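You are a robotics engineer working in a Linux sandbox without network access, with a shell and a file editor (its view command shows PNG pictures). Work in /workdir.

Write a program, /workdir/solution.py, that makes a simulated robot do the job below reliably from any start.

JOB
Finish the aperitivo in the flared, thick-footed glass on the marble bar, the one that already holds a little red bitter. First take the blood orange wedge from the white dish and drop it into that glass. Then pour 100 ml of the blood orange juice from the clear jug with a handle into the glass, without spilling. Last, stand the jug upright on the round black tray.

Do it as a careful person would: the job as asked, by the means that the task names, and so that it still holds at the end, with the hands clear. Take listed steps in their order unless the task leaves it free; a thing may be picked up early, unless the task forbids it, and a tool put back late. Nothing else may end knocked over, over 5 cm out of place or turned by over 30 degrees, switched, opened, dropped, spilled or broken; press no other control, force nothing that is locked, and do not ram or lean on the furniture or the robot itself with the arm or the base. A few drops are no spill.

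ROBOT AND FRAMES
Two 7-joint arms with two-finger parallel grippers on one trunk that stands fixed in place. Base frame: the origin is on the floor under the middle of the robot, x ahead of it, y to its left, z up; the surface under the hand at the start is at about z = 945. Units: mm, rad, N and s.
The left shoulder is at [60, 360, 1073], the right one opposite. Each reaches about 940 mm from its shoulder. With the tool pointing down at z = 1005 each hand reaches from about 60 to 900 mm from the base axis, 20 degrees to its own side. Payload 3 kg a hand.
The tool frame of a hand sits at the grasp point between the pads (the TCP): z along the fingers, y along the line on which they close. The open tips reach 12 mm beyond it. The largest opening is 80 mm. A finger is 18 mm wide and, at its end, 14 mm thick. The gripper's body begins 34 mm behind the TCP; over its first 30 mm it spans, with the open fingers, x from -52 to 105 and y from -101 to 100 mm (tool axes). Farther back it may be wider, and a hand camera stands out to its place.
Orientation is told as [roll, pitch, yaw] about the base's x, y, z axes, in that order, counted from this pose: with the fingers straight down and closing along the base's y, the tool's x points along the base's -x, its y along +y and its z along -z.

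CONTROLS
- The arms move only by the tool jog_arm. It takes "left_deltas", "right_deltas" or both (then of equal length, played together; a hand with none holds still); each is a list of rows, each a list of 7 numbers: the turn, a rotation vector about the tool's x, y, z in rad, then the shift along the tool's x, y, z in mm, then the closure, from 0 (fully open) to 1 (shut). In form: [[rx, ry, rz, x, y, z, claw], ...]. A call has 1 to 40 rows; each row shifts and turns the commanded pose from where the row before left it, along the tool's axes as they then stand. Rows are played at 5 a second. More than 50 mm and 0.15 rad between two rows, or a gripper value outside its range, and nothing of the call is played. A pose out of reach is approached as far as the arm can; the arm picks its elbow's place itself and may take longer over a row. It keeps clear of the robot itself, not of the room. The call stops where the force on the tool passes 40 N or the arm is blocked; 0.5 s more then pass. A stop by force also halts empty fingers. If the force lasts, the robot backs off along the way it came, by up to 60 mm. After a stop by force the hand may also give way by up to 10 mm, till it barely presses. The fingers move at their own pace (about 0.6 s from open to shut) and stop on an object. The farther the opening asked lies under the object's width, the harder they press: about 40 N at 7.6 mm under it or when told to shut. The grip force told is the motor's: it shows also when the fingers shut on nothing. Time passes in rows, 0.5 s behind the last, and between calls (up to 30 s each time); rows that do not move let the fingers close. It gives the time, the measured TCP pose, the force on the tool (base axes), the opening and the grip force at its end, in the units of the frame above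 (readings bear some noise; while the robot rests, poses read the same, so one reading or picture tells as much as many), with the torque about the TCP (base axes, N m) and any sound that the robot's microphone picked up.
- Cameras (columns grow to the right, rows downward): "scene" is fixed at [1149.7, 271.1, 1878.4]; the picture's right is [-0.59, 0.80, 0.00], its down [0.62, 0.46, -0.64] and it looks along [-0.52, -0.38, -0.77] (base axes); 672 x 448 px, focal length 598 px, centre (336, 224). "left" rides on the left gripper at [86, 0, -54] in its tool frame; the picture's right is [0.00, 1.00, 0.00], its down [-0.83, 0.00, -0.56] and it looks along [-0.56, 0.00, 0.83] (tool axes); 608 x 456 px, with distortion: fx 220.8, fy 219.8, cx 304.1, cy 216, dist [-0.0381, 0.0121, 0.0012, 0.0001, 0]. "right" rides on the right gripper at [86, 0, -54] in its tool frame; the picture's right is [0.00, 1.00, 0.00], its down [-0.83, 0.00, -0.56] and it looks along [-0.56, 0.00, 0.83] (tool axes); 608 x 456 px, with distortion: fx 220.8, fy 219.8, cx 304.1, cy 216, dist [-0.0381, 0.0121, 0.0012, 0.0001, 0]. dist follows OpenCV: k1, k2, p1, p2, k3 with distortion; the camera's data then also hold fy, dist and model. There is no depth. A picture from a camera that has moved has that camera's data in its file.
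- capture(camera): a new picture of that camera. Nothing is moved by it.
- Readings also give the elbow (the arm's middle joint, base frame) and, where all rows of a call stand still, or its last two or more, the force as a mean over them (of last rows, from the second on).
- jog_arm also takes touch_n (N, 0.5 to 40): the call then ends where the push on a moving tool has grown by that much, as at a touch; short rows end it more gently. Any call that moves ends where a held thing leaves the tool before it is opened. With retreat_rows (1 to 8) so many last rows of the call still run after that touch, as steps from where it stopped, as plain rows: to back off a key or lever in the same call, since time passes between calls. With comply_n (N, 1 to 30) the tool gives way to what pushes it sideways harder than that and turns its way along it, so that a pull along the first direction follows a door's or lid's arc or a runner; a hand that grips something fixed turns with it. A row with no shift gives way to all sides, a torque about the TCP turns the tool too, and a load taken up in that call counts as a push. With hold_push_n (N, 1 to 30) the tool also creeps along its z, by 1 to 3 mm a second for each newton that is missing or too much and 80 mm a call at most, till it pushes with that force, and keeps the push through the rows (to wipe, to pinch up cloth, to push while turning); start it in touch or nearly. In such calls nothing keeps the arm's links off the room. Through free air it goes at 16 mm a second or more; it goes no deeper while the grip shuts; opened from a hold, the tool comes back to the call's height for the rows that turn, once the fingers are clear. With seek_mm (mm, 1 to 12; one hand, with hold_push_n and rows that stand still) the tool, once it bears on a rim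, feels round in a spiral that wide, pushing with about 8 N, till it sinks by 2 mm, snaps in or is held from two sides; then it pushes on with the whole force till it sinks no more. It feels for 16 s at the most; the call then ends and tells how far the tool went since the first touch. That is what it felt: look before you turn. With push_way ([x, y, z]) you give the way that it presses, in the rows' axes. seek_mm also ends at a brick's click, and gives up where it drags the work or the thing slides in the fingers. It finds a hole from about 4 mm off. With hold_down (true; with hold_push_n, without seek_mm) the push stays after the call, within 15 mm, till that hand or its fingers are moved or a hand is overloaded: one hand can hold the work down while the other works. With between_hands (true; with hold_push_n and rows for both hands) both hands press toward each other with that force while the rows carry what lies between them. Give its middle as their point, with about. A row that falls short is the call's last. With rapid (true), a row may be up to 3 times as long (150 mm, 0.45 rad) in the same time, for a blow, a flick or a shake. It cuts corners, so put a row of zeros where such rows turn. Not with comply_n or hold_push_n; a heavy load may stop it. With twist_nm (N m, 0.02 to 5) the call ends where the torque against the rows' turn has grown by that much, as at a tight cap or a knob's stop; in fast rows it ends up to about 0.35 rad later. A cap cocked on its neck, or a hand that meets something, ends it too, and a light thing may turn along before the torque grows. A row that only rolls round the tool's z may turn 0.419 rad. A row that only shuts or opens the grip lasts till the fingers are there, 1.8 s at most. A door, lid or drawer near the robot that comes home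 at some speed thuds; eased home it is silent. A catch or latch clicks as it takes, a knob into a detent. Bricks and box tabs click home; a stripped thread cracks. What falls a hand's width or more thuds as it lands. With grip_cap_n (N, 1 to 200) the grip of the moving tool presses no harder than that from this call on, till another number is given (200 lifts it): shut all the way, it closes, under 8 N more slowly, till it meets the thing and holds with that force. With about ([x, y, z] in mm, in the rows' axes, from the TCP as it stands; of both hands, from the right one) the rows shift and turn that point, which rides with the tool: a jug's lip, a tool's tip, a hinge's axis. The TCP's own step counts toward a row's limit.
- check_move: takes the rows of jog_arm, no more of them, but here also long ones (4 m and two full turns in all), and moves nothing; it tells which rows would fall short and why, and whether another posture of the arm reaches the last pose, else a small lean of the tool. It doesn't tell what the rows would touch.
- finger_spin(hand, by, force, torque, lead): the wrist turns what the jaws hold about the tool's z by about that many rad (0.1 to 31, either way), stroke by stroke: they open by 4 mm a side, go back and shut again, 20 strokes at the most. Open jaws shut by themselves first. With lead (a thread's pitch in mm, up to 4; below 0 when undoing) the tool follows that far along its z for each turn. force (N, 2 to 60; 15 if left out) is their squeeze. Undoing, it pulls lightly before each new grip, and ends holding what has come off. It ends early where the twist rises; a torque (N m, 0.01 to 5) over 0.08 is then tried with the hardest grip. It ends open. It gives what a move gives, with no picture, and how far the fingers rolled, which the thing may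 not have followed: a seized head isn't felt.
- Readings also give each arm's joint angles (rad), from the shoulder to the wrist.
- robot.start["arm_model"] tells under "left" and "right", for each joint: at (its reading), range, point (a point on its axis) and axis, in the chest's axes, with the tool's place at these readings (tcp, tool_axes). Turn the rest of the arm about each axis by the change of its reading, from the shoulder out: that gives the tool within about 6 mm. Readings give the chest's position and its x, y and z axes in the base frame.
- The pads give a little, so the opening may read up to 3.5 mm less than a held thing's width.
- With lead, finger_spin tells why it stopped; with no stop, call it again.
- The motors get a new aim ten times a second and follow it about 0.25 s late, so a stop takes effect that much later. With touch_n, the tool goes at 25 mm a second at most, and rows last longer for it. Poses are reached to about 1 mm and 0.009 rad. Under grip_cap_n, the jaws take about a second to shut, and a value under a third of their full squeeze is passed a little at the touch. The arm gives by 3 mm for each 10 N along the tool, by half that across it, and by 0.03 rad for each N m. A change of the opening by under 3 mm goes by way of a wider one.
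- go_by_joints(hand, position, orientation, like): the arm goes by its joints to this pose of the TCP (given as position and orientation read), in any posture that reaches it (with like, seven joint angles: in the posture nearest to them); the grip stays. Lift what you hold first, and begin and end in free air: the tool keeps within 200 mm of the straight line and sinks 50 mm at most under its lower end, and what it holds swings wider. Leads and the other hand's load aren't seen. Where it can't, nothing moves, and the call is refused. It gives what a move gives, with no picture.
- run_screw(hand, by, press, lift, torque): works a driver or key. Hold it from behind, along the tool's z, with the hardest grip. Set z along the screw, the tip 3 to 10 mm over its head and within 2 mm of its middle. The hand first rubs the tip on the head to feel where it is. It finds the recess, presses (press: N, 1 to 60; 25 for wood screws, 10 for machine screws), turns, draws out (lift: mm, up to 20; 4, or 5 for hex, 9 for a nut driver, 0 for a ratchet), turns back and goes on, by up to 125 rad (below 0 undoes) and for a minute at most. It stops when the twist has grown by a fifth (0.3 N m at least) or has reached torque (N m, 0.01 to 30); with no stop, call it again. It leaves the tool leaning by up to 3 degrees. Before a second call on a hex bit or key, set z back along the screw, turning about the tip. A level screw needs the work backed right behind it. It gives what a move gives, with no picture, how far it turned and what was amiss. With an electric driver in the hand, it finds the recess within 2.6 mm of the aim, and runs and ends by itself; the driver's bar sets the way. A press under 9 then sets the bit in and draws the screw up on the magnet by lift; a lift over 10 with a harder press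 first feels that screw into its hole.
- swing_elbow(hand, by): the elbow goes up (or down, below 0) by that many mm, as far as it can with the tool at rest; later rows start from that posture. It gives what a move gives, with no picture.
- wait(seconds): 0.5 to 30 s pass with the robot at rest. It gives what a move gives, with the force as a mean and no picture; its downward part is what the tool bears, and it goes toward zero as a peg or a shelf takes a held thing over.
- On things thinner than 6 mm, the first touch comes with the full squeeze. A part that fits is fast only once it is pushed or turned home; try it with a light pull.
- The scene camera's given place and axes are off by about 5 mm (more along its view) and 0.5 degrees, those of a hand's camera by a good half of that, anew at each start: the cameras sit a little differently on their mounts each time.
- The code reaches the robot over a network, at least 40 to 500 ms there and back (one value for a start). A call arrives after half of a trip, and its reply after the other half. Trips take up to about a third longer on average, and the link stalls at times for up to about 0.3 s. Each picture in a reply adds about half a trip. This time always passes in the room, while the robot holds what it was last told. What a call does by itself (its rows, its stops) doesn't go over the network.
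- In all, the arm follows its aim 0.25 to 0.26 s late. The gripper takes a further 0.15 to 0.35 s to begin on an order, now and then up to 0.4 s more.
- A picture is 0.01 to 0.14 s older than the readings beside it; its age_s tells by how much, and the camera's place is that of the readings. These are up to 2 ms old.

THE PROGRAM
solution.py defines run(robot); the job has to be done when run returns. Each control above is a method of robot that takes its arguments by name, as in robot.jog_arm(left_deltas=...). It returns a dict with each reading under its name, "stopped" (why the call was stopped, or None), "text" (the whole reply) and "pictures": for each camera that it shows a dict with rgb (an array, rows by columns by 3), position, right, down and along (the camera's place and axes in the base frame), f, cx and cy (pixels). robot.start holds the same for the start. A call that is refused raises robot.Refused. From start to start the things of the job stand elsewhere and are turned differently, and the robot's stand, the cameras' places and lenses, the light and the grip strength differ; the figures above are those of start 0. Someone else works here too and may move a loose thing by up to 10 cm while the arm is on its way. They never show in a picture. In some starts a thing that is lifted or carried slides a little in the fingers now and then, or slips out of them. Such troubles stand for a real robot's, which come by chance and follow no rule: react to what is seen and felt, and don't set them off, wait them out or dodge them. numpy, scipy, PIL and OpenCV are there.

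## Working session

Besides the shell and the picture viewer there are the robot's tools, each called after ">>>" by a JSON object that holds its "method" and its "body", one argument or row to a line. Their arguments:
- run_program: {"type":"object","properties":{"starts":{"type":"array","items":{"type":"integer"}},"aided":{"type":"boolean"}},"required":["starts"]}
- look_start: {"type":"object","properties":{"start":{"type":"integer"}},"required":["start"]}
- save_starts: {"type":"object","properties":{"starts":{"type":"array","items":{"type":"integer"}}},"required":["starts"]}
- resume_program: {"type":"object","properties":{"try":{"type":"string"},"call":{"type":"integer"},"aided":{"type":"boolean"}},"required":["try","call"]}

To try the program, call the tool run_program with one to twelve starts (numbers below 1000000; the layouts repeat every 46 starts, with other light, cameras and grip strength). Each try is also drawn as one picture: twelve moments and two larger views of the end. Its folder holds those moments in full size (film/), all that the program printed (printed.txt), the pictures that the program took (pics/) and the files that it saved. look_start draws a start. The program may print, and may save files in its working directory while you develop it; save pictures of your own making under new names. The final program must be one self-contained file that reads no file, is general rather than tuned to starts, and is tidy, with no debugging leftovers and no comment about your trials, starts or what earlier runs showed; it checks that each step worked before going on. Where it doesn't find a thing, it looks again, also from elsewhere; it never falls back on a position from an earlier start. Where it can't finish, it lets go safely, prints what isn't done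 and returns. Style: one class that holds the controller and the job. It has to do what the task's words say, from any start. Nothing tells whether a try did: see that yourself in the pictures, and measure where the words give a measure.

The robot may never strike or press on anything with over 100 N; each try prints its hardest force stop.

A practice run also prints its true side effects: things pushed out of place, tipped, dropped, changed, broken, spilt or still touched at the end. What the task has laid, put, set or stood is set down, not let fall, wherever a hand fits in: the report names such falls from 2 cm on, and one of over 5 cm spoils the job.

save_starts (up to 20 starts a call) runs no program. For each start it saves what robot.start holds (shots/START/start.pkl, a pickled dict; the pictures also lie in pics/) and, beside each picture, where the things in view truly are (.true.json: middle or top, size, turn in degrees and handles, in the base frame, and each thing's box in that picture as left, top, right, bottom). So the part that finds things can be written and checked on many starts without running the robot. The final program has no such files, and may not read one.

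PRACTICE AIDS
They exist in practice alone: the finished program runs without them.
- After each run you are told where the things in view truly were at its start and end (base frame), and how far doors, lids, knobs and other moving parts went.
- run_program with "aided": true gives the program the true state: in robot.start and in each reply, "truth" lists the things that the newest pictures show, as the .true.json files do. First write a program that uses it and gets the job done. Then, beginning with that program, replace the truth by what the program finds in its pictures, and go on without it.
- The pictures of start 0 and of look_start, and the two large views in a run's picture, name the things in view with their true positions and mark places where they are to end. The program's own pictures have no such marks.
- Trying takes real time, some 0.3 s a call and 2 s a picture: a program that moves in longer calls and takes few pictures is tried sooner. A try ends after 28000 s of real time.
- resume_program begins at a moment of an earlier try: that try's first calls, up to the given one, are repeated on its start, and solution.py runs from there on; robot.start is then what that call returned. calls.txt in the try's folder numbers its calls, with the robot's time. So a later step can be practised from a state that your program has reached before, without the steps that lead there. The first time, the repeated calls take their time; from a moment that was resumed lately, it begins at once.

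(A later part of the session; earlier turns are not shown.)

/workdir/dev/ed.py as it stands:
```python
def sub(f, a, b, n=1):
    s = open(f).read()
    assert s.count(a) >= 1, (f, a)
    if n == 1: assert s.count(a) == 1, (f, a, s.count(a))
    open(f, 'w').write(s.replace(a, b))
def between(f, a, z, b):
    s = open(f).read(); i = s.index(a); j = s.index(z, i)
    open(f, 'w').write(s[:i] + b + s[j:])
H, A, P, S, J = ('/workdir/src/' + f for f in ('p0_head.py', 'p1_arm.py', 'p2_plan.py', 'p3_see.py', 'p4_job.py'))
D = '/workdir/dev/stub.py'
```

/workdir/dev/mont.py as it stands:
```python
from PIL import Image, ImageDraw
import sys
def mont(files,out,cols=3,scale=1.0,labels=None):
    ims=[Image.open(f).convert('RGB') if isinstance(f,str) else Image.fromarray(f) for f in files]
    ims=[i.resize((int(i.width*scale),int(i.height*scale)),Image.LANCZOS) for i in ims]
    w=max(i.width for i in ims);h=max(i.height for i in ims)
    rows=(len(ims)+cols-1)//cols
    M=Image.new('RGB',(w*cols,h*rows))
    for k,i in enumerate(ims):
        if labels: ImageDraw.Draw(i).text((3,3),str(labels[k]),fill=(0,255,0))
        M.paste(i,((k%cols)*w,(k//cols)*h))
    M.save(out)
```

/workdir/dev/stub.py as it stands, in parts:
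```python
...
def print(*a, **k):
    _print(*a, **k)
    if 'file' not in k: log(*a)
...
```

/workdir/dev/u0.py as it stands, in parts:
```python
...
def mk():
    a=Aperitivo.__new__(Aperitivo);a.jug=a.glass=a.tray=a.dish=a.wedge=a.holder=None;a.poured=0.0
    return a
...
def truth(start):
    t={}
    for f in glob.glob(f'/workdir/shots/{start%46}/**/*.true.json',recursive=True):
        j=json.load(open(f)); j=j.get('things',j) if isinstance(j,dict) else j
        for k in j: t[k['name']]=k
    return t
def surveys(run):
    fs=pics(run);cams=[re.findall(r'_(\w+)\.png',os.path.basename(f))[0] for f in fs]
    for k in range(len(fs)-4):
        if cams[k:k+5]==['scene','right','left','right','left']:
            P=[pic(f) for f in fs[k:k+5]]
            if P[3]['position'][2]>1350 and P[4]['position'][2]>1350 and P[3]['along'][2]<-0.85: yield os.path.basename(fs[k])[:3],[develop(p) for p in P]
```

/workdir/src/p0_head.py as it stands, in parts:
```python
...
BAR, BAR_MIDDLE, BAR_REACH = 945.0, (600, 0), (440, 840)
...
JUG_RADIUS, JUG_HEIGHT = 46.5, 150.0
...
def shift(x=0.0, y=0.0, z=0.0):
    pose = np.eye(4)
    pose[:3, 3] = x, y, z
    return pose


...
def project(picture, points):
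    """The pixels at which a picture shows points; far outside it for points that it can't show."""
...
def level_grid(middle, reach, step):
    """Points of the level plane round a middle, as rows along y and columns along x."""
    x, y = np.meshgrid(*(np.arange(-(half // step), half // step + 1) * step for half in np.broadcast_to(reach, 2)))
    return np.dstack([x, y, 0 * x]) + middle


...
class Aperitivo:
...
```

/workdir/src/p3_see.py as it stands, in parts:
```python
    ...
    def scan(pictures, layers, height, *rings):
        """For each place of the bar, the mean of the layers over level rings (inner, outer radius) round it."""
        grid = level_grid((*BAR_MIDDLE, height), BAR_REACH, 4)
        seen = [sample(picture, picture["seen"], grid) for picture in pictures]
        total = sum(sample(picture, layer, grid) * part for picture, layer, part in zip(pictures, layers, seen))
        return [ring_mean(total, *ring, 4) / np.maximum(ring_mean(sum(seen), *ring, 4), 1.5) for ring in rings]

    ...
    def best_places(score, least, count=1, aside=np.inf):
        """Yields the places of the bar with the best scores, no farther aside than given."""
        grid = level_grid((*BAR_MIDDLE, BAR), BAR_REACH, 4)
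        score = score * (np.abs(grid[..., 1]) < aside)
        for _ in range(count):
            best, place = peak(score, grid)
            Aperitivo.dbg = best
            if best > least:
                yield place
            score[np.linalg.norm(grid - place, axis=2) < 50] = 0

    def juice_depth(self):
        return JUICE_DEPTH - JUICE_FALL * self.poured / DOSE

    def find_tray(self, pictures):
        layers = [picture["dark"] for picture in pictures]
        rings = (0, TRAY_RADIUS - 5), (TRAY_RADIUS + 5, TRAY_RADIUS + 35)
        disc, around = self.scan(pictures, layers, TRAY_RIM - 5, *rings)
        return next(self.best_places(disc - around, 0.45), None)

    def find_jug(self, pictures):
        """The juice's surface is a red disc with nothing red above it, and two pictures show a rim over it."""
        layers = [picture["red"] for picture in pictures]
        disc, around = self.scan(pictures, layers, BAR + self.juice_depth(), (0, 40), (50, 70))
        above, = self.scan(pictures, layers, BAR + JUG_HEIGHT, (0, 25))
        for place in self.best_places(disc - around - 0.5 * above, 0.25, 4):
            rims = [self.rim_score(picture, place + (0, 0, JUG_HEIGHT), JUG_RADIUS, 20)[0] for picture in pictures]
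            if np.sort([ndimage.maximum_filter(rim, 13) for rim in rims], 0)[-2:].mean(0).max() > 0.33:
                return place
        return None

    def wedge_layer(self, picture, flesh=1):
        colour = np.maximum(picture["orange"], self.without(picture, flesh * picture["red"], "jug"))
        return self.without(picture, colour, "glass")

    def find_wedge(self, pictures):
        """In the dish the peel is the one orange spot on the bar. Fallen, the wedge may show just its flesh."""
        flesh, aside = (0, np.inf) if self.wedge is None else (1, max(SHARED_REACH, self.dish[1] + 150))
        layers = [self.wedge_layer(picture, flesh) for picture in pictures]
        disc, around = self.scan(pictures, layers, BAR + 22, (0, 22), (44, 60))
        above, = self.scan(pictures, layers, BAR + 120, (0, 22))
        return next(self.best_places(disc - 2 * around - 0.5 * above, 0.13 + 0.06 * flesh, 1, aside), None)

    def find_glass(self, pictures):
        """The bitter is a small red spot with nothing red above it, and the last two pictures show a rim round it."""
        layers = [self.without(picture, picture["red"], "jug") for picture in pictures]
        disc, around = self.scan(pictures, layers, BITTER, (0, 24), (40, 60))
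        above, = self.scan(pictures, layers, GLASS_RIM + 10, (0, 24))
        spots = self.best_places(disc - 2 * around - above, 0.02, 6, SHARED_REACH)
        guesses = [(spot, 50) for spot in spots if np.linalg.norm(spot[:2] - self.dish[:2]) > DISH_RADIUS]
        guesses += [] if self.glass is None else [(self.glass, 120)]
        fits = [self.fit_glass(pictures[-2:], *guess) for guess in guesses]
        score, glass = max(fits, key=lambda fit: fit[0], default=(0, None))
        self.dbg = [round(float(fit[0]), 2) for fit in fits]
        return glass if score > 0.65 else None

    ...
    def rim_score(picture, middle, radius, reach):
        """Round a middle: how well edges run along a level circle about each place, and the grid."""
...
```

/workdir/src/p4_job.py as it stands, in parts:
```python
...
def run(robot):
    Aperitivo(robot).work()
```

```bash
cd /workdir/dev; cat > u4.py <<'E'
from u0 import *
from multiprocessing import Pool
def one(run):
    out=[];start=int(run.split('start')[1]);t=truth(start);T=np.array(t['round tray']['centre'][:2]);Jg=np.array(t['juice jug']['centre'][:2])
    S=list(surveys(run));s=run
    for n in sorted({0,len(S)-1}):
        k,pictures=S[n]
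        a=mk();a.poured=1.0 if n and 'finished' in open(f'/workdir/runs/{run}/printed.txt').read() else 0
        layers = [picture["red"] for picture in pictures]
        disc, around = a.scan(pictures, layers, BAR + a.juice_depth(), (0, 40), (50, 70))
        above, = a.scan(pictures, layers, BAR + JUG_HEIGHT, (0, 25))
        s+=' |'
        for place in a.best_places(disc - around - 0.5 * above, 0.2, 4):
            rims = [a.rim_score(picture, place + (0, 0, JUG_HEIGHT), JUG_RADIUS, 20)[0] for picture in pictures]
            r=np.sort([ndimage.maximum_filter(rim, 13) for rim in rims], 0)[-2:].mean(0).max()
            true=np.linalg.norm(place[:2]-(T if a.poured else Jg))<(120 if a.poured else 45)
            s+=' %s %.2f r%.2f'%('T' if true else 'f%s'%place[:2].astype(int),Aperitivo.dbg,r)
    return s
runs=[os.path.basename(r) for r in sorted(glob.glob('/workdir/runs/0[23]*')) if int(os.path.basename(r)[:3]) in (22,26,28,29,30)]
with Pool(2) as p:
    for o in p.imap(one,runs): print(o,flush=True)
E
timeout 570 python u4.py
```

```text
022_start46 | T 0.58 r0.82 f[596 736] 0.26 r0.18 f[660 664] 0.26 r0.07 f[724 816] 0.22 r0.15 | T 0.69 r0.64 f[644 700] 0.32 r0.08 f[612 740] 0.27 r0.17 f[904  24] 0.22 r0.32
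022_start47 | T 0.70 r0.78 f[636 688] 0.27 r0.05 f[724 812] 0.24 r0.12 f[600 724] 0.24 r0.18 | T 0.58 r0.48 f[716 768] 0.42 r0.08 f[900   4] 0.33 r0.21
022_start49 | T 0.66 r0.70 f[644 640] 0.36 r0.07 f[724 760] 0.29 r0.04 | f[644 664] 0.42 r0.07 T 0.37 r0.57 f[744 776] 0.32 r0.11 f[936 -60] 0.22 r0.20
022_start51 | T 0.71 r0.75 f[732 824] 0.27 r0.20 f[620 828] 0.26 r0.21 | T 0.71 r0.74 f[896  28] 0.27 r0.37 f[624 824] 0.26 r0.22 f[644 712] 0.21 r0.08
022_start52 | T 0.68 r0.88 f[656 684] 0.33 r0.17 f[688 824] 0.26 r0.14 | T 0.63 r0.65 f[652 708] 0.32 r0.16 f[916  36] 0.29 r0.26 f[752 832] 0.20 r0.14
022_start54 | T 0.68 r0.75 f[720 808] 0.29 r0.14 f[640 684] 0.26 r0.05 f[600 716] 0.22 r0.14 | T 0.67 r0.49 f[628 712] 0.37 r0.12 f[936  48] 0.24 r0.14 f[912   4] 0.21 r0.35
022_start55 | T 0.74 r0.77 f[600 768] 0.40 r0.17 | T 0.48 r0.74 f[612 780] 0.43 r0.16 f[912  72] 0.29 r0.15
022_start56 | T 0.71 r0.81 f[720 812] 0.29 r0.15 f[600 724] 0.24 r0.20 f[648 688] 0.21 r0.12 | T 0.70 r0.69 f[632 720] 0.31 r0.14 f[920  40] 0.23 r0.17 f[744 816] 0.20 r0.10
022_start59 | T 0.74 r0.78 f[596 756] 0.36 r0.17 | T 0.56 r0.60 f[608 772] 0.39 r0.17 f[924 100] 0.25 r0.14
022_start70 | T 0.69 r0.77 f[652 624] 0.29 r0.13 f[744 772] 0.22 r0.14 | T 0.73 r0.72 f[900 -20] 0.37 r0.29 f[648 648] 0.36 r0.13 f[752 780] 0.27 r0.13
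022_start82 | T 0.73 r0.82 f[648 764] 0.37 r0.17 | T 0.68 r0.59 f[660 780] 0.40 r0.16 f[960  64] 0.32 r0.23
022_start90 | T 0.69 r0.77 f[672 680] 0.34 r0.15 f[728 812] 0.25 r0.15 | f[668 680] 0.35 r0.15 f[724 816] 0.25 r0.11
026_start36 | T 0.78 r0.79 f[644 768] 0.35 r0.15 | T 0.65 r0.57 f[660 780] 0.36 r0.16 f[972  64] 0.24 r0.15
026_start44 | T 0.75 r0.80 f[636 684] 0.28 r0.04 f[724 812] 0.25 r0.14 f[600 720] 0.22 r0.16 | T 0.70 r0.61 f[636 708] 0.44 r0.11 f[892  12] 0.38 r0.33
026_start47 | T 0.70 r0.79 f[636 688] 0.27 r0.05 f[600 724] 0.24 r0.16 f[724 816] 0.24 r0.12 | T 0.60 r0.50 f[628 712] 0.43 r0.15 f[900   8] 0.35 r0.23
026_start49 | T 0.66 r0.70 f[644 640] 0.36 r0.07 f[720 760] 0.29 r0.05 | T 0.48 r0.61 f[644 664] 0.42 r0.08 f[740 776] 0.32 r0.13 f[912 -36] 0.22 r0.31
026_start59 | T 0.74 r0.77 f[596 756] 0.36 r0.18 | f[612 768] 0.38 r0.16 T 0.37 r0.64 f[924  96] 0.25 r0.16
026_start90 | T 0.70 r0.77 f[672 680] 0.34 r0.15 f[728 812] 0.25 r0.13 | T 0.54 r0.56 f[664 700] 0.42 r0.15 f[904  28] 0.24 r0.23 f[624 732] 0.21 r0.15
028_start0 | T 0.61 r0.82 f[728 816] 0.26 r0.14 f[604 716] 0.26 r0.16 f[648 688] 0.24 r0.07 | T 0.66 r0.57 f[628 720] 0.39 r0.12 f[904  12] 0.24 r0.38
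028_start1 | T 0.75 r0.79 f[720 812] 0.29 r0.15 f[644 684] 0.28 r0.11 f[604 716] 0.24 r0.15 | T 0.74 r0.80 f[724 812] 0.29 r0.13 f[644 680] 0.27 r0.12 f[604 712] 0.22 r0.15
028_start2 | T 0.73 r0.81 f[652 772] 0.37 r0.15 | T 0.57 r0.46 f[668 784] 0.39 r0.15 f[956  60] 0.30 r0.22
028_start20 | T 0.73 r0.84 f[552 764] 0.38 r0.13 | T 0.47 r0.55 f[564 780] 0.37 r0.13 f[856  84] 0.26 r0.35
028_start25 | T 0.69 r0.73 f[556 768] 0.36 r0.12 | T 0.70 r0.73 f[560 764] 0.37 r0.12
028_start31 | T 0.73 r0.76 f[644 676] 0.28 r0.16 f[736 828] 0.21 r0.13 | T 0.59 r0.62 f[640 708] 0.32 r0.09 f[916  36] 0.26 r0.21
028_start33 | T 0.64 r0.82 f[592 764] 0.37 r0.17 | T 0.65 r0.83 f[592 764] 0.38 r0.18
028_start5 | T 0.70 r0.80 f[640 688] 0.26 r0.05 f[724 812] 0.25 r0.15 f[600 720] 0.24 r0.18 | T 0.61 r0.79 f[632 716] 0.40 r0.13 f[904  20] 0.28 r0.37
028_start6 | T 0.73 r0.88 f[656 684] 0.29 r0.14 f[728 828] 0.22 r0.22 f[632 824] 0.21 r0.24 | T 0.73 r0.89 f[656 684] 0.29 r0.13 f[728 828] 0.22 r0.22 f[632 824] 0.21 r0.23
028_start7 | T 0.57 r0.82 f[608 648] 0.36 r0.08 f[656 760] 0.32 r0.08 | T 0.57 r0.58 f[600 668] 0.36 r0.09 f[676 776] 0.36 r0.08 f[860 -44] 0.26 r0.33
029_start1 | T 0.75 r0.79 f[720 812] 0.29 r0.15 f[644 680] 0.26 r0.11 f[604 712] 0.23 r0.15 | T 0.44 r0.54 f[636 712] 0.37 r0.06 f[920  40] 0.22 r0.33
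029_start25 | T 0.69 r0.73 f[560 764] 0.37 r0.12 | T 0.58 r0.66 f[568 780] 0.37 r0.13 f[844  68] 0.28 r0.42 T 0.25 r0.18
029_start33 | T 0.64 r0.82 f[592 764] 0.37 r0.19 | T 0.55 r0.45 f[608 776] 0.40 r0.18 f[916  64] 0.29 r0.26
029_start6 | T 0.73 r0.89 f[656 684] 0.30 r0.14 f[728 828] 0.22 r0.20 f[632 824] 0.21 r0.24 | T 0.73 r0.89 f[656 684] 0.29 r0.14 f[728 828] 0.23 r0.21 f[632 824] 0.21 r0.24
030_start118 | T 0.73 r0.68 f[664 684] 0.28 r0.15 f[740 832] 0.21 r0.21 | T 0.59 r0.66 f[656 708] 0.33 r0.16 f[916  32] 0.22 r0.25 f[652 824] 0.21 r0.19
030_start119 | T 0.69 r0.77 f[604 648] 0.36 r0.08 f[664 772] 0.35 r0.09 | f[600 672] 0.40 r0.08 f[680 784] 0.38 r0.09 T 0.33 r0.56
030_start120 | T 0.67 r0.76 f[648 680] 0.27 r0.08 f[720 812] 0.25 r0.18 | T 0.54 r0.49 f[648 704] 0.28 r0.05 f[904  -8] 0.25 r0.27 f[604 728] 0.21 r0.17
030_start121 | T 0.59 r0.80 f[556 768] 0.39 r0.14 | T 0.67 r0.56 f[564 784] 0.40 r0.14 f[868  64] 0.35 r0.22
030_start122 | T 0.59 r0.73 f[720 812] 0.27 r0.14 f[604 708] 0.22 r0.14 | T 0.63 r0.65 f[916  16] 0.40 r0.21 f[624 716] 0.34 r0.13
030_start124 | T 0.71 r0.79 f[648 684] 0.29 r0.08 f[732 828] 0.22 r0.22 f[636 816] 0.21 r0.21 | T 0.74 r0.64 f[632 724] 0.36 r0.16 f[648 676] 0.24 r0.08 f[644 824] 0.23 r0.22
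030_start126 | T 0.67 r0.66 f[660 692] 0.25 r0.11 f[628 744] 0.21 r0.20 f[732 828] 0.20 r0.17 | T 0.68 r0.65 f[660 692] 0.24 r0.11 f[628 744] 0.21 r0.21 f[732 828] 0.21 r0.18
030_start127 | T 0.46 r0.76 f[552 768] 0.40 r0.13 | T 0.66 r0.60 f[564 784] 0.41 r0.14 f[868  68] 0.25 r0.40
030_start129 | T 0.71 r0.78 f[596 684] 0.30 r0.07 f[668 808] 0.24 r0.08 f[560 720] 0.23 r0.11 | T 0.61 r0.71 f[584 716] 0.43 r0.08 f[848  32] 0.26 r0.34
030_start130 | T 0.60 r0.76 f[600 736] 0.26 r0.20 f[576 780] 0.23 r0.17 | T 0.55 r0.70 f[580 784] 0.43 r0.22 f[856  92] 0.28 r0.18
030_start131 | T 0.65 r0.88 f[648 772] 0.39 r0.18 | T 0.58 r0.55 f[664 784] 0.41 r0.18 f[940  56] 0.31 r0.32
030_start132 | T 0.72 r0.86 f[648 644] 0.36 r0.09 f[724 760] 0.34 r0.09 | f[640 672] 0.42 r0.17 T 0.42 r0.48 f[752 776] 0.37 r0.07 f[908 -44] 0.24 r0.20
```

```bash
cd /workdir/dev; python - <<'E'
from ed import *
sub(S, '"""Yields the places of the bar with the best scores, no farther aside than given."""', '"""Yields (score, place) for the best places of the bar, no farther aside than given."""')
sub(S, '                yield place\n', '                yield best, place\n')
sub(S, 'return next(self.best_places(disc - around, 0.45), None)', 'return next(self.best_places(disc - around, 0.45), (0, None))[1]')
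sub(S, 'aside), None)', 'aside), (0, None))[1]')
sub(S, '''        return next(self.best_places(disc - 2 * around - 0.5 * above, 0.13 + 0.06 * flesh, 1, aside), (0, None))[1]
''', '''        spots = self.best_places(disc - 2 * around - 0.5 * above, 0.13 + 0.06 * flesh, 1, aside)
        return next(spots, (0, None))[1]
''')
sub(S, 'for spot in spots if', 'for _, spot in spots if')
between(S, '        for place in self.best_places(disc - around - 0.5 * above, 0.25, 4):', '    def wedge_layer', '''        best = 0.75, None
        for score, place in self.best_places(disc - around - 0.5 * above, 0.2, 6):
            rims = [self.rim_score(picture, place + (0, 0, JUG_HEIGHT), JUG_RADIUS, 20)[0] for picture in pictures]
            score += np.sort([ndimage.maximum_filter(rim, 13) for rim in rims], 0)[-2:].mean(0).max()
            if score > best[0]:
                best = score, place
        self.dbg = best[0]
        return best[1]

''')
E
cat > u5.py <<'E'
from u0 import *
from multiprocessing import Pool
def one(run):
    out=[];start=int(run.split('start')[1]);t=truth(start);T=np.array(t['round tray']['centre'][:2]);Jg=np.array(t['juice jug']['centre'][:2]);G=np.array(t['rocks glass']['centre'][:2])
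    S=list(surveys(run));s=run;a=mk()
    for n in sorted({0,len(S)-1}):
        k,pictures=S[n]
        a.poured=1.0 if n and 'finished' in open(f'/workdir/runs/{run}/printed.txt').read() else 0
        tr=a.find_tray(pictures);j=a.find_jug(pictures);sj=a.dbg
        if n==0: a.dish=a.find_wedge(pictures)
        if j is None: s+=' | nojug';continue
        a.jug=shift(*j);a.glass=a.find_glass(pictures)
        s+=' | tray %d jug %d (%.2f) glass %s %s'%(np.linalg.norm(tr[:2]-T),np.linalg.norm(j[:2]-(T if a.poured else Jg)),sj,None if a.glass is None else round(np.linalg.norm(a.glass[:2]-G)),a.dbg)
    return s
runs=[os.path.basename(r) for r in sorted(glob.glob('/workdir/runs/0[23]*')) if int(os.path.basename(r)[:3]) in (22,26,28,29,30)]
with Pool(2) as p:
    for o in p.imap(one,runs): print(o,flush=True)
E
timeout 570 python u5.py
```

```text
022_start46 | tray 4 jug 24 (1.39) glass 4 [1.09] | tray 1 jug 46 (1.33) glass 5 [0.19, 1.7, 1.7]
022_start47 | tray 6 jug 21 (1.49) glass 2 [1.06] | tray 6 jug 17 (1.06) glass 2 [0.19, 1.32, 1.62]
022_start49 | tray 10 jug 18 (1.36) glass 5 [1.02] | tray 10 jug 30 (0.93) glass 6 [0.21, 0.18, 1.49]
022_start51 | tray 5 jug 25 (1.46) glass 2 [1.06] | tray 5 jug 2 (1.45) glass 1 [0.21, 1.47, 0.23, 1.74]
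022_start52 | tray 7 jug 22 (1.57) glass 2 [1.03] | tray 7 jug 5 (1.28) glass 3 [1.76, 0.45, 0.21, 1.76]
022_start54 | tray 5 jug 16 (1.43) glass 4 [1.01, 1.01] | tray 5 jug 35 (1.16) glass 5 [1.72, 0.45, 0.2, 0.3, 1.72]
022_start55 | tray 7 jug 23 (1.51) glass 4 [1.04] | tray 7 jug 4 (1.22) glass 4 [1.6, 0.34, 0.21, 1.6]
022_start56 | tray 2 jug 21 (1.52) glass 1 [1.05] | tray 2 jug 7 (1.38) glass 4 [1.69, 0.2, 1.65, 1.71]
022_start59 | tray 2 jug 20 (1.52) glass 6 [1.05] | tray 2 jug 15 (1.16) glass 6 [1.47, 0.2, 1.65]
022_start70 | tray 4 jug 25 (1.46) glass 2 [1.04] | tray 4 jug 7 (1.46) glass 1 [0.2, 1.66, 0.21, 1.69]
022_start82 | tray 3 jug 26 (1.55) glass 3 [0.98] | tray 3 jug 6 (1.26) glass 4 [1.69, 1.69, 0.24, 1.69]
022_start90 | tray 2 jug 20 (1.47) glass 1 [1.05] | nojug
026_start36 | tray 5 jug 26 (1.56) glass 6 [0.92] | tray 5 jug 59 (1.21) glass 5 [1.49, 1.18, 1.6]
026_start44 | tray 6 jug 21 (1.55) glass 5 [1.08] | tray 6 jug 22 (1.31) glass 4 [0.2, 0.26, 1.73, 1.73]
026_start47 | tray 6 jug 21 (1.49) glass 2 [1.05] | tray 6 jug 18 (1.10) glass 2 [0.19, 1.52, 1.62]
026_start49 | tray 10 jug 18 (1.36) glass 5 [1.04] | tray 10 jug 19 (1.09) glass 5 [0.2, 1.73]
026_start59 | tray 2 jug 20 (1.52) glass 6 [1.1] | tray 2 jug 59 (1.02) glass 7 [1.53, 0.2, 1.69]
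026_start90 | tray 2 jug 20 (1.46) glass 1 [1.06] | tray 3 jug 16 (1.10) glass 2 [0.17, 1.72, 0.2, 1.72]
028_start0 | tray 9 jug 24 (1.43) glass 2 [1.11] | tray 9 jug 12 (1.23) glass 4 [0.83, 0.2, 0.25, 1.64]
028_start1 | tray 4 jug 19 (1.54) glass 2 [1.12] | tray 4 jug 19 (1.54) glass 3 [0.5, 1.26, 1.26]
028_start2 | tray 5 jug 22 (1.55) glass 5 [1.0] | tray 8 jug 33 (1.03) glass 4 [1.11, 0.23, 1.62]
028_start20 | tray 1 jug 20 (1.57) glass 2 [1.26] | tray 3 jug 5 (1.02) glass 3 [1.68, 0.36, 1.68]
028_start25 | tray 14 jug 21 (1.42) glass 6 [1.28] | tray 14 jug 21 (1.42) glass 6 [1.42, 0.57, 0.43, 1.42]
028_start31 | tray 0 jug 18 (1.49) glass 6 [1.03] | tray 0 jug 25 (1.21) glass 7 [1.65, 0.2, 0.39, 1.7]
028_start33 | tray 7 jug 25 (1.46) glass 6 [0.98] | tray 7 jug 38 (1.48) glass 6 [1.24, 1.24]
028_start5 | tray 2 jug 25 (1.50) glass 5 [1.06] | tray 2 jug 54 (1.40) glass 5 [0.19, 1.65]
028_start6 | tray 7 jug 26 (1.62) glass 6 [1.12, 0.54] | tray 7 jug 26 (1.62) glass 3 [1.26, 0.38, 0.38, 1.26]
028_start7 | tray 3 jug 27 (1.39) glass 4 [1.29] | tray 9 jug 14 (1.15) glass 4 [0.25, 1.79, 0.32, 1.79]
029_start1 | tray 4 jug 19 (1.53) glass 4 [1.08] | tray 4 jug 20 (0.99) glass 4 [1.53, 0.21, 0.34, 1.74]
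029_start25 | tray 14 jug 21 (1.42) glass 6 [1.27] | tray 14 jug 15 (1.24) glass 5 [0.23, 0.27, 1.74, 1.74]
029_start33 | tray 7 jug 29 (1.46) glass 6 [1.01] | tray 7 jug 32 (1.00) glass 5 [1.63, 0.19, 1.63, 1.63]
029_start6 | tray 7 jug 26 (1.62) glass 3 [1.1] | tray 7 jug 26 (1.62) glass 3 [1.26, 0.56, 1.26]
030_start118 | tray 2 jug 27 (1.42) glass 2 [1.06] | tray 2 jug 4 (1.24) glass 3 [1.57, 0.33, 1.76]
030_start119 | tray 6 jug 26 (1.46) glass 3 [1.29] | tray 6 jug 6 (0.89) glass 3 [0.22, 0.17, 1.75]
030_start120 | tray 3 jug 19 (1.43) glass 3 [1.04, 1.04] | tray 3 jug 23 (1.03) glass 3 [1.71, 0.2, 1.21, 1.73]
030_start121 | tray 6 jug 22 (1.39) glass 4 [1.23] | tray 6 jug 52 (1.24) glass 3 [1.68, 0.52, 1.68]
030_start122 | tray 4 jug 19 (1.32) glass 3 [1.06] | tray 5 jug 8 (1.28) glass 3 [1.64, 0.19, 0.19, 1.66]
030_start124 | tray 1 jug 29 (1.49) glass 1 [1.04, 0.52] | tray 1 jug 6 (1.38) glass 2 [0.52, 1.72, 0.2, 1.75]
030_start126 | tray 3 jug 23 (1.33) glass 6 [0.99, 0.99] | tray 3 jug 27 (1.33) glass 6 [1.12, 1.12, 1.12]
030_start127 | tray 3 jug 17 (1.22) glass 4 [1.17] | tray 3 jug 6 (1.26) glass 5 [0.41, 1.7, 1.7]
030_start129 | tray 9 jug 27 (1.49) glass 1 [1.25] | tray 9 jug 15 (1.32) glass 1 [0.18, 0.27, 1.76]
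030_start130 | tray 4 jug 27 (1.36) glass 2 [1.26] | tray 5 jug 5 (1.25) glass 2 [1.74, 0.48, 0.59, 1.74]
030_start131 | tray 5 jug 22 (1.52) glass 5 [0.98] | tray 5 jug 35 (1.13) glass 4 [0.25, 0.87, 1.53]
030_start132 | tray 3 jug 17 (1.58) glass 4 [1.11] | tray 3 jug 28 (0.89) glass 4 [1.66, 0.16, 1.65, 1.66]
```

```bash
cd /workdir/dev; cat > ends.py <<'E'
import sys,glob,re
from PIL import Image
import numpy as np
from mont import mont
runs=sorted(glob.glob(f'/workdir/runs/{sys.argv[1]}_*'),key=lambda r:int(r.split('start')[1]))
ims=[np.array(Image.open(r+'/film.png').convert('RGB'))[600:1000,20:620] for r in runs]
for k in range(0,len(ims),6): mont(ims[k:k+6],f'/tmp/e{k//6}.png',3,1.0,[r[14:] for r in runs[k:k+6]])
E
python ends.py 030; ls ../runs/030_start118/film
```

```text
00_0s.png
01_20s.png
02_43s.png
03_64s.png
04_94s.png
05_120s.png
06_158s.png
07_221s.png
08_340s.png
09_433s.png
10_525s.png
11_582s.png
```

View /tmp/e0.png

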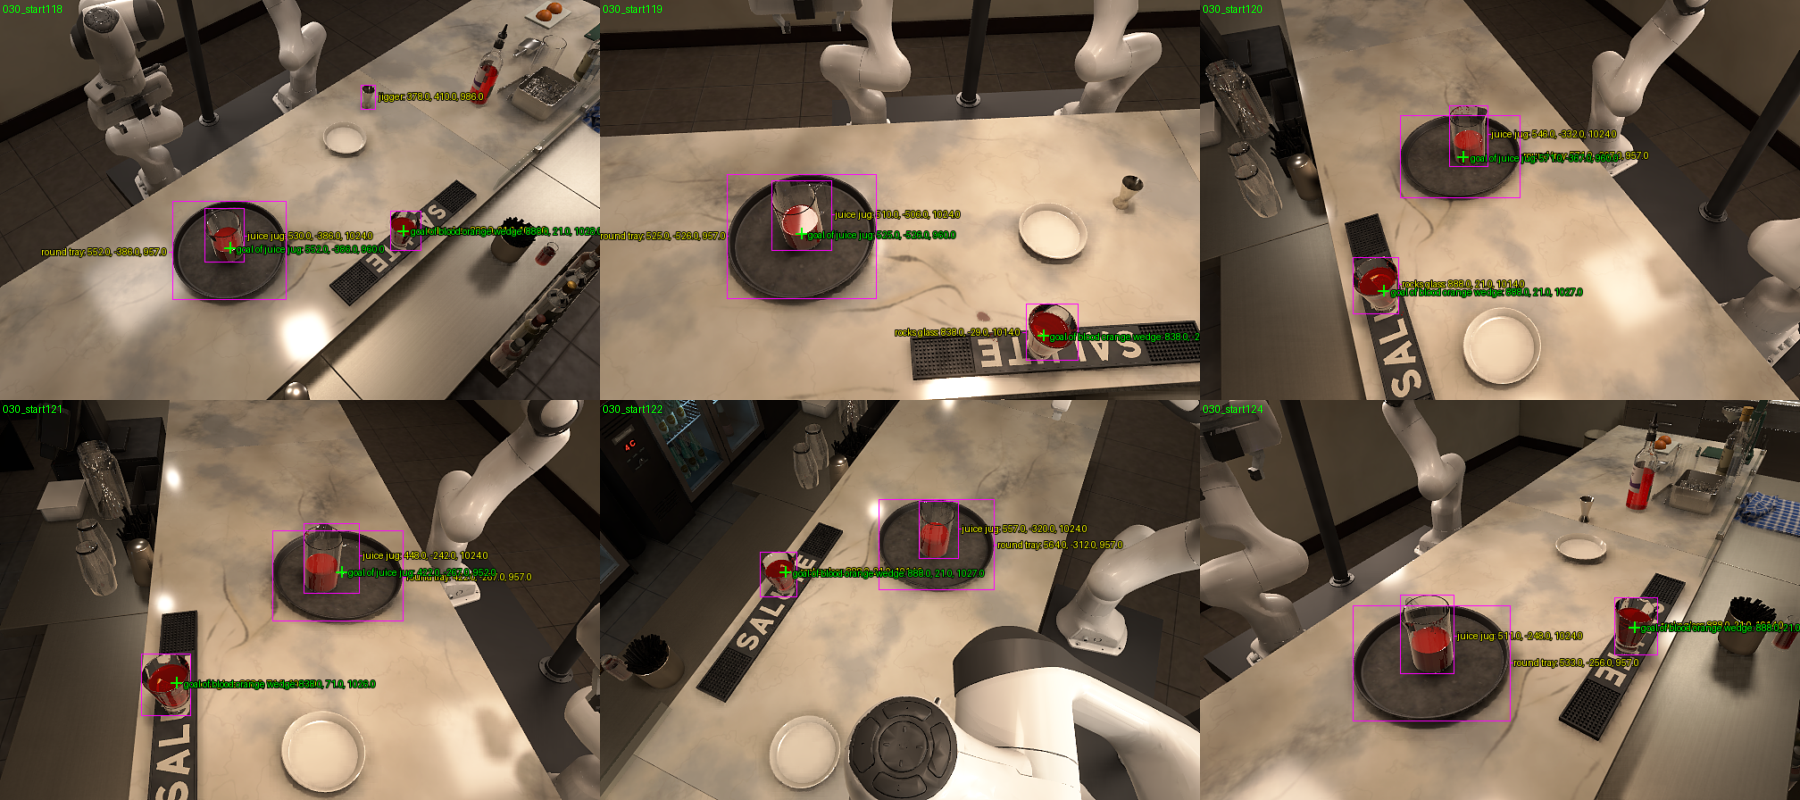

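View /tmp/e1.png

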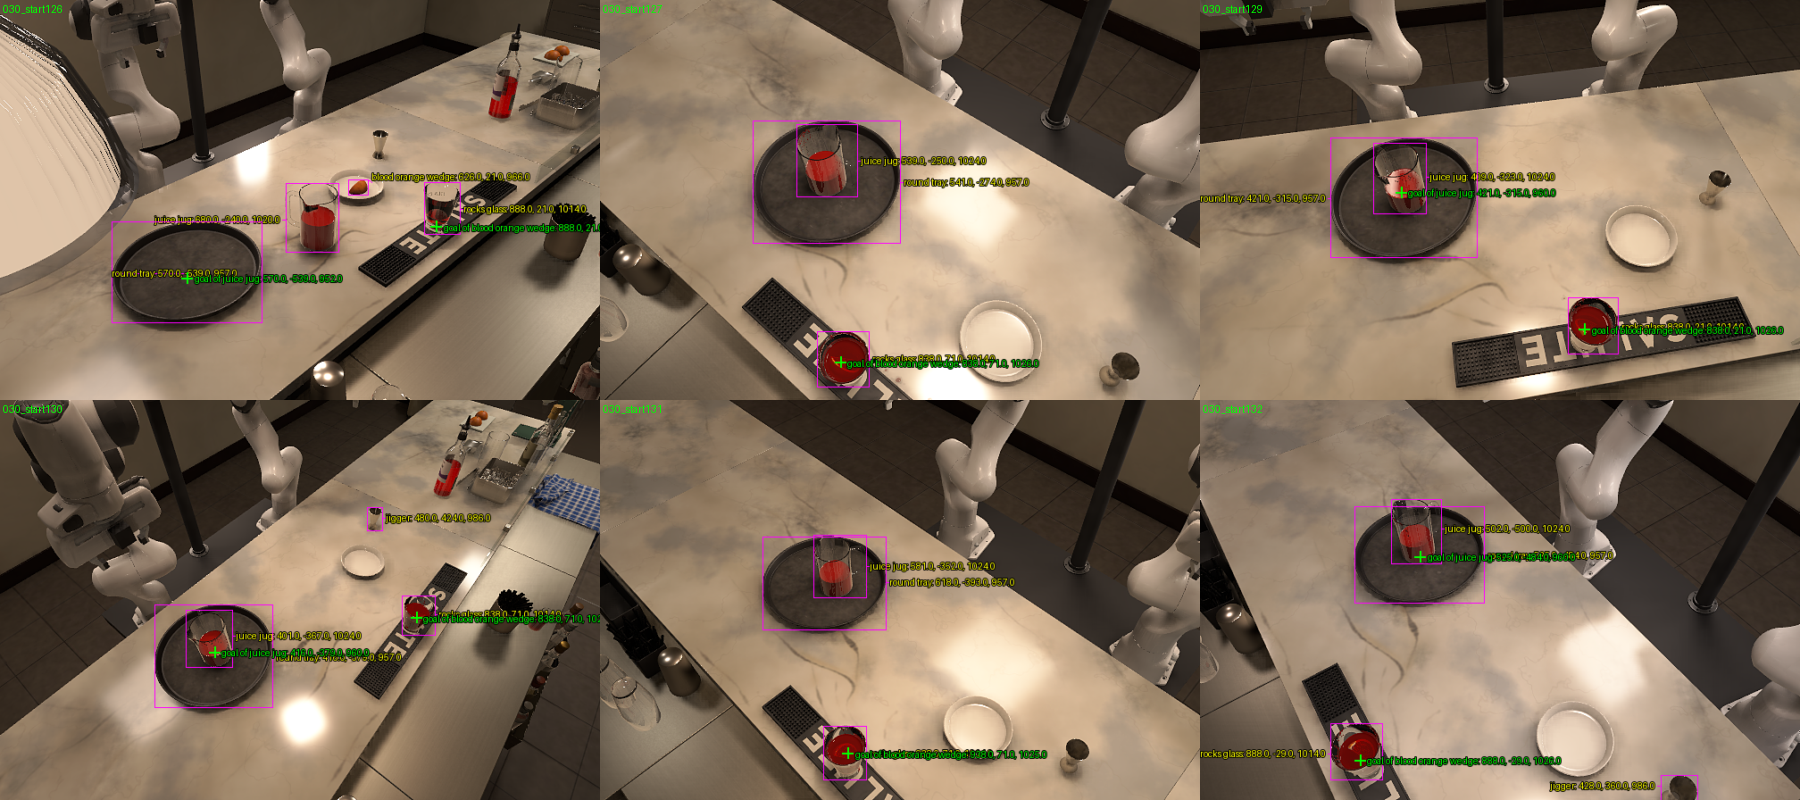

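```bash
cd /workdir/dev; python - <<'E'
import glob
from PIL import Image
import numpy as np
from mont import mont
fs=sorted(glob.glob('/workdir/runs/030_start119/film/*.png'))
print(Image.open(fs[0]).size)
ims=[np.array(Image.open(f).convert('RGB'))[220:448,300:620] for f in fs]
mont(ims,'/tmp/a.png',4,1.4,[f.split('/')[-1] for f in fs])
E
grep -n "" ../runs/030_start119/calls.txt | sed -n 55,115p | tr '\n' ';'
```

```text
(640, 400)
55:55 132.7 s go_by_joints;56:56 133.3 s capture;57:57 138.0 s go_by_joints;58:58 138.7 s capture;59:59 142.0 s go_by_joints;60:60 148.6 s jog_arm;61:61 151.8 s go_by_joints;62:62 158.8 s jog_arm;63:63 159.9 s jog_arm;64:64 160.5 s capture;65:65 164.8 s jog_arm;66:66 166.6 s jog_arm;67:67 168.7 s jog_arm;68:68 173.9 s jog_arm;69:69 178.0 s jog_arm;70:70 181.9 s jog_arm;71:71 186.7 s go_by_joints;72:72 187.1 s capture;73:73 189.6 s jog_arm;74:74 191.5 s jog_arm;75:75 193.1 s jog_arm;76:76 219.2 s wait;77:77 220.9 s jog_arm;78:78 246.9 s wait;79:79 247.4 s capture;80:80 249.1 s jog_arm;81:81 253.9 s jog_arm;82:82 255.5 s jog_arm;83:83 281.5 s wait;84:84 283.1 s jog_arm;85:85 309.2 s wait;86:86 309.8 s capture;87:87 311.3 s jog_arm;88:88 316.1 s jog_arm;89:89 317.7 s jog_arm;90:90 343.8 s wait;91:91 345.4 s jog_arm;92:92 371.4 s wait;93:93 371.9 s capture;94:94 373.4 s jog_arm;95:95 378.3 s jog_arm;96:96 380.0 s jog_arm;97:97 405.9 s wait;98:98 407.5 s jog_arm;99:99 433.4 s wait;100:100 433.9 s capture;101:101 435.4 s jog_arm;102:102 439.6 s jog_arm;103:103 441.4 s jog_arm;104:104 467.4 s wait;105:105 469.0 s jog_arm;106:106 495.0 s wait;107:107 497.8 s jog_arm;108:108 501.6 s go_by_joints;109:109 502.3 s capture;110:110 503.2 s capture;111:111 504.1 s capture;112:112 512.9 s jog_arm;113:113 513.4 s capture;114:114 514.3 s capture;115:115 515.1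 s capture;
```

View /tmp/a.png

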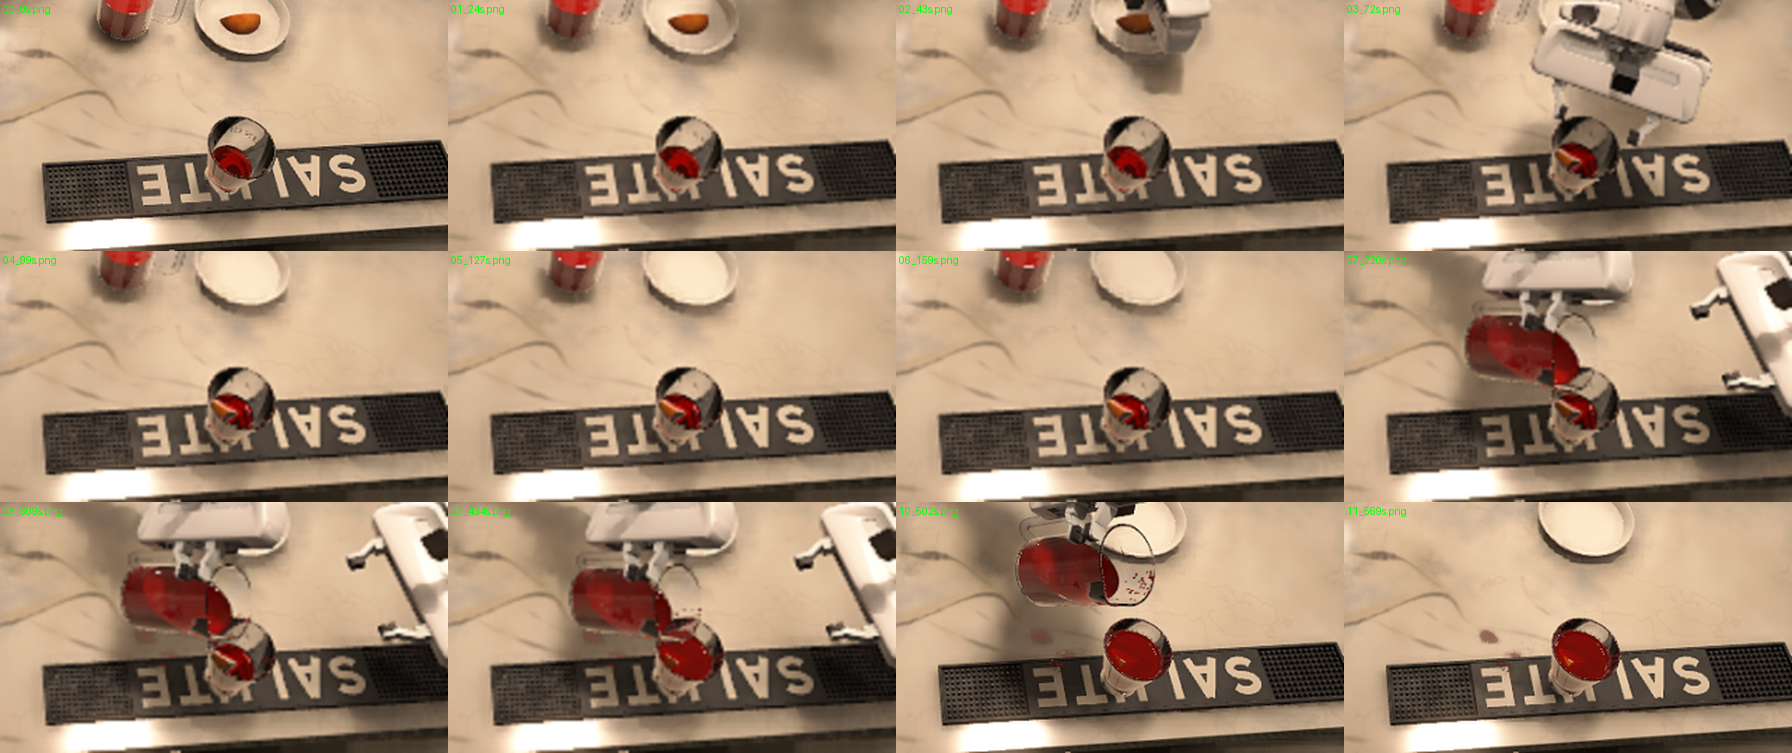

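```bash
cd /workdir; grep -il "spil" runs/*/printed.txt runs/*/log.txt runs/*/calls.txt 2>/dev/null | head; cd dev; python - <<'E'
import glob
from PIL import Image
import numpy as np
from mont import mont
rs=['030_start118','030_start130','026_start90','028_start20','028_start2','026_start36','029_start1','030_start124']
ims=[]
for r in rs:
    from u0 import *
    S=list(surveys(r));p=S[-1][1][3];t=truth(int(r.split('start')[1]));g=np.array(t['rocks glass']['centre'],float)
    row=[]
    for p in (S[0][1][3],S[-1][1][3]):
        grid=level_grid((g[0]-40,g[1],BAR),(140,170),1)
        im=cv2.remap(p['rgb'],project(p,grid).astype(np.float32),None,cv2.INTER_CUBIC)
        row.append(np.ascontiguousarray(im.transpose(1,0,2)[::-1,::-1]))
    ims.append(np.hstack(row))
mont(ims,'/tmp/a.png',2,1.2,rs)
E
```

```text
(no output)
```

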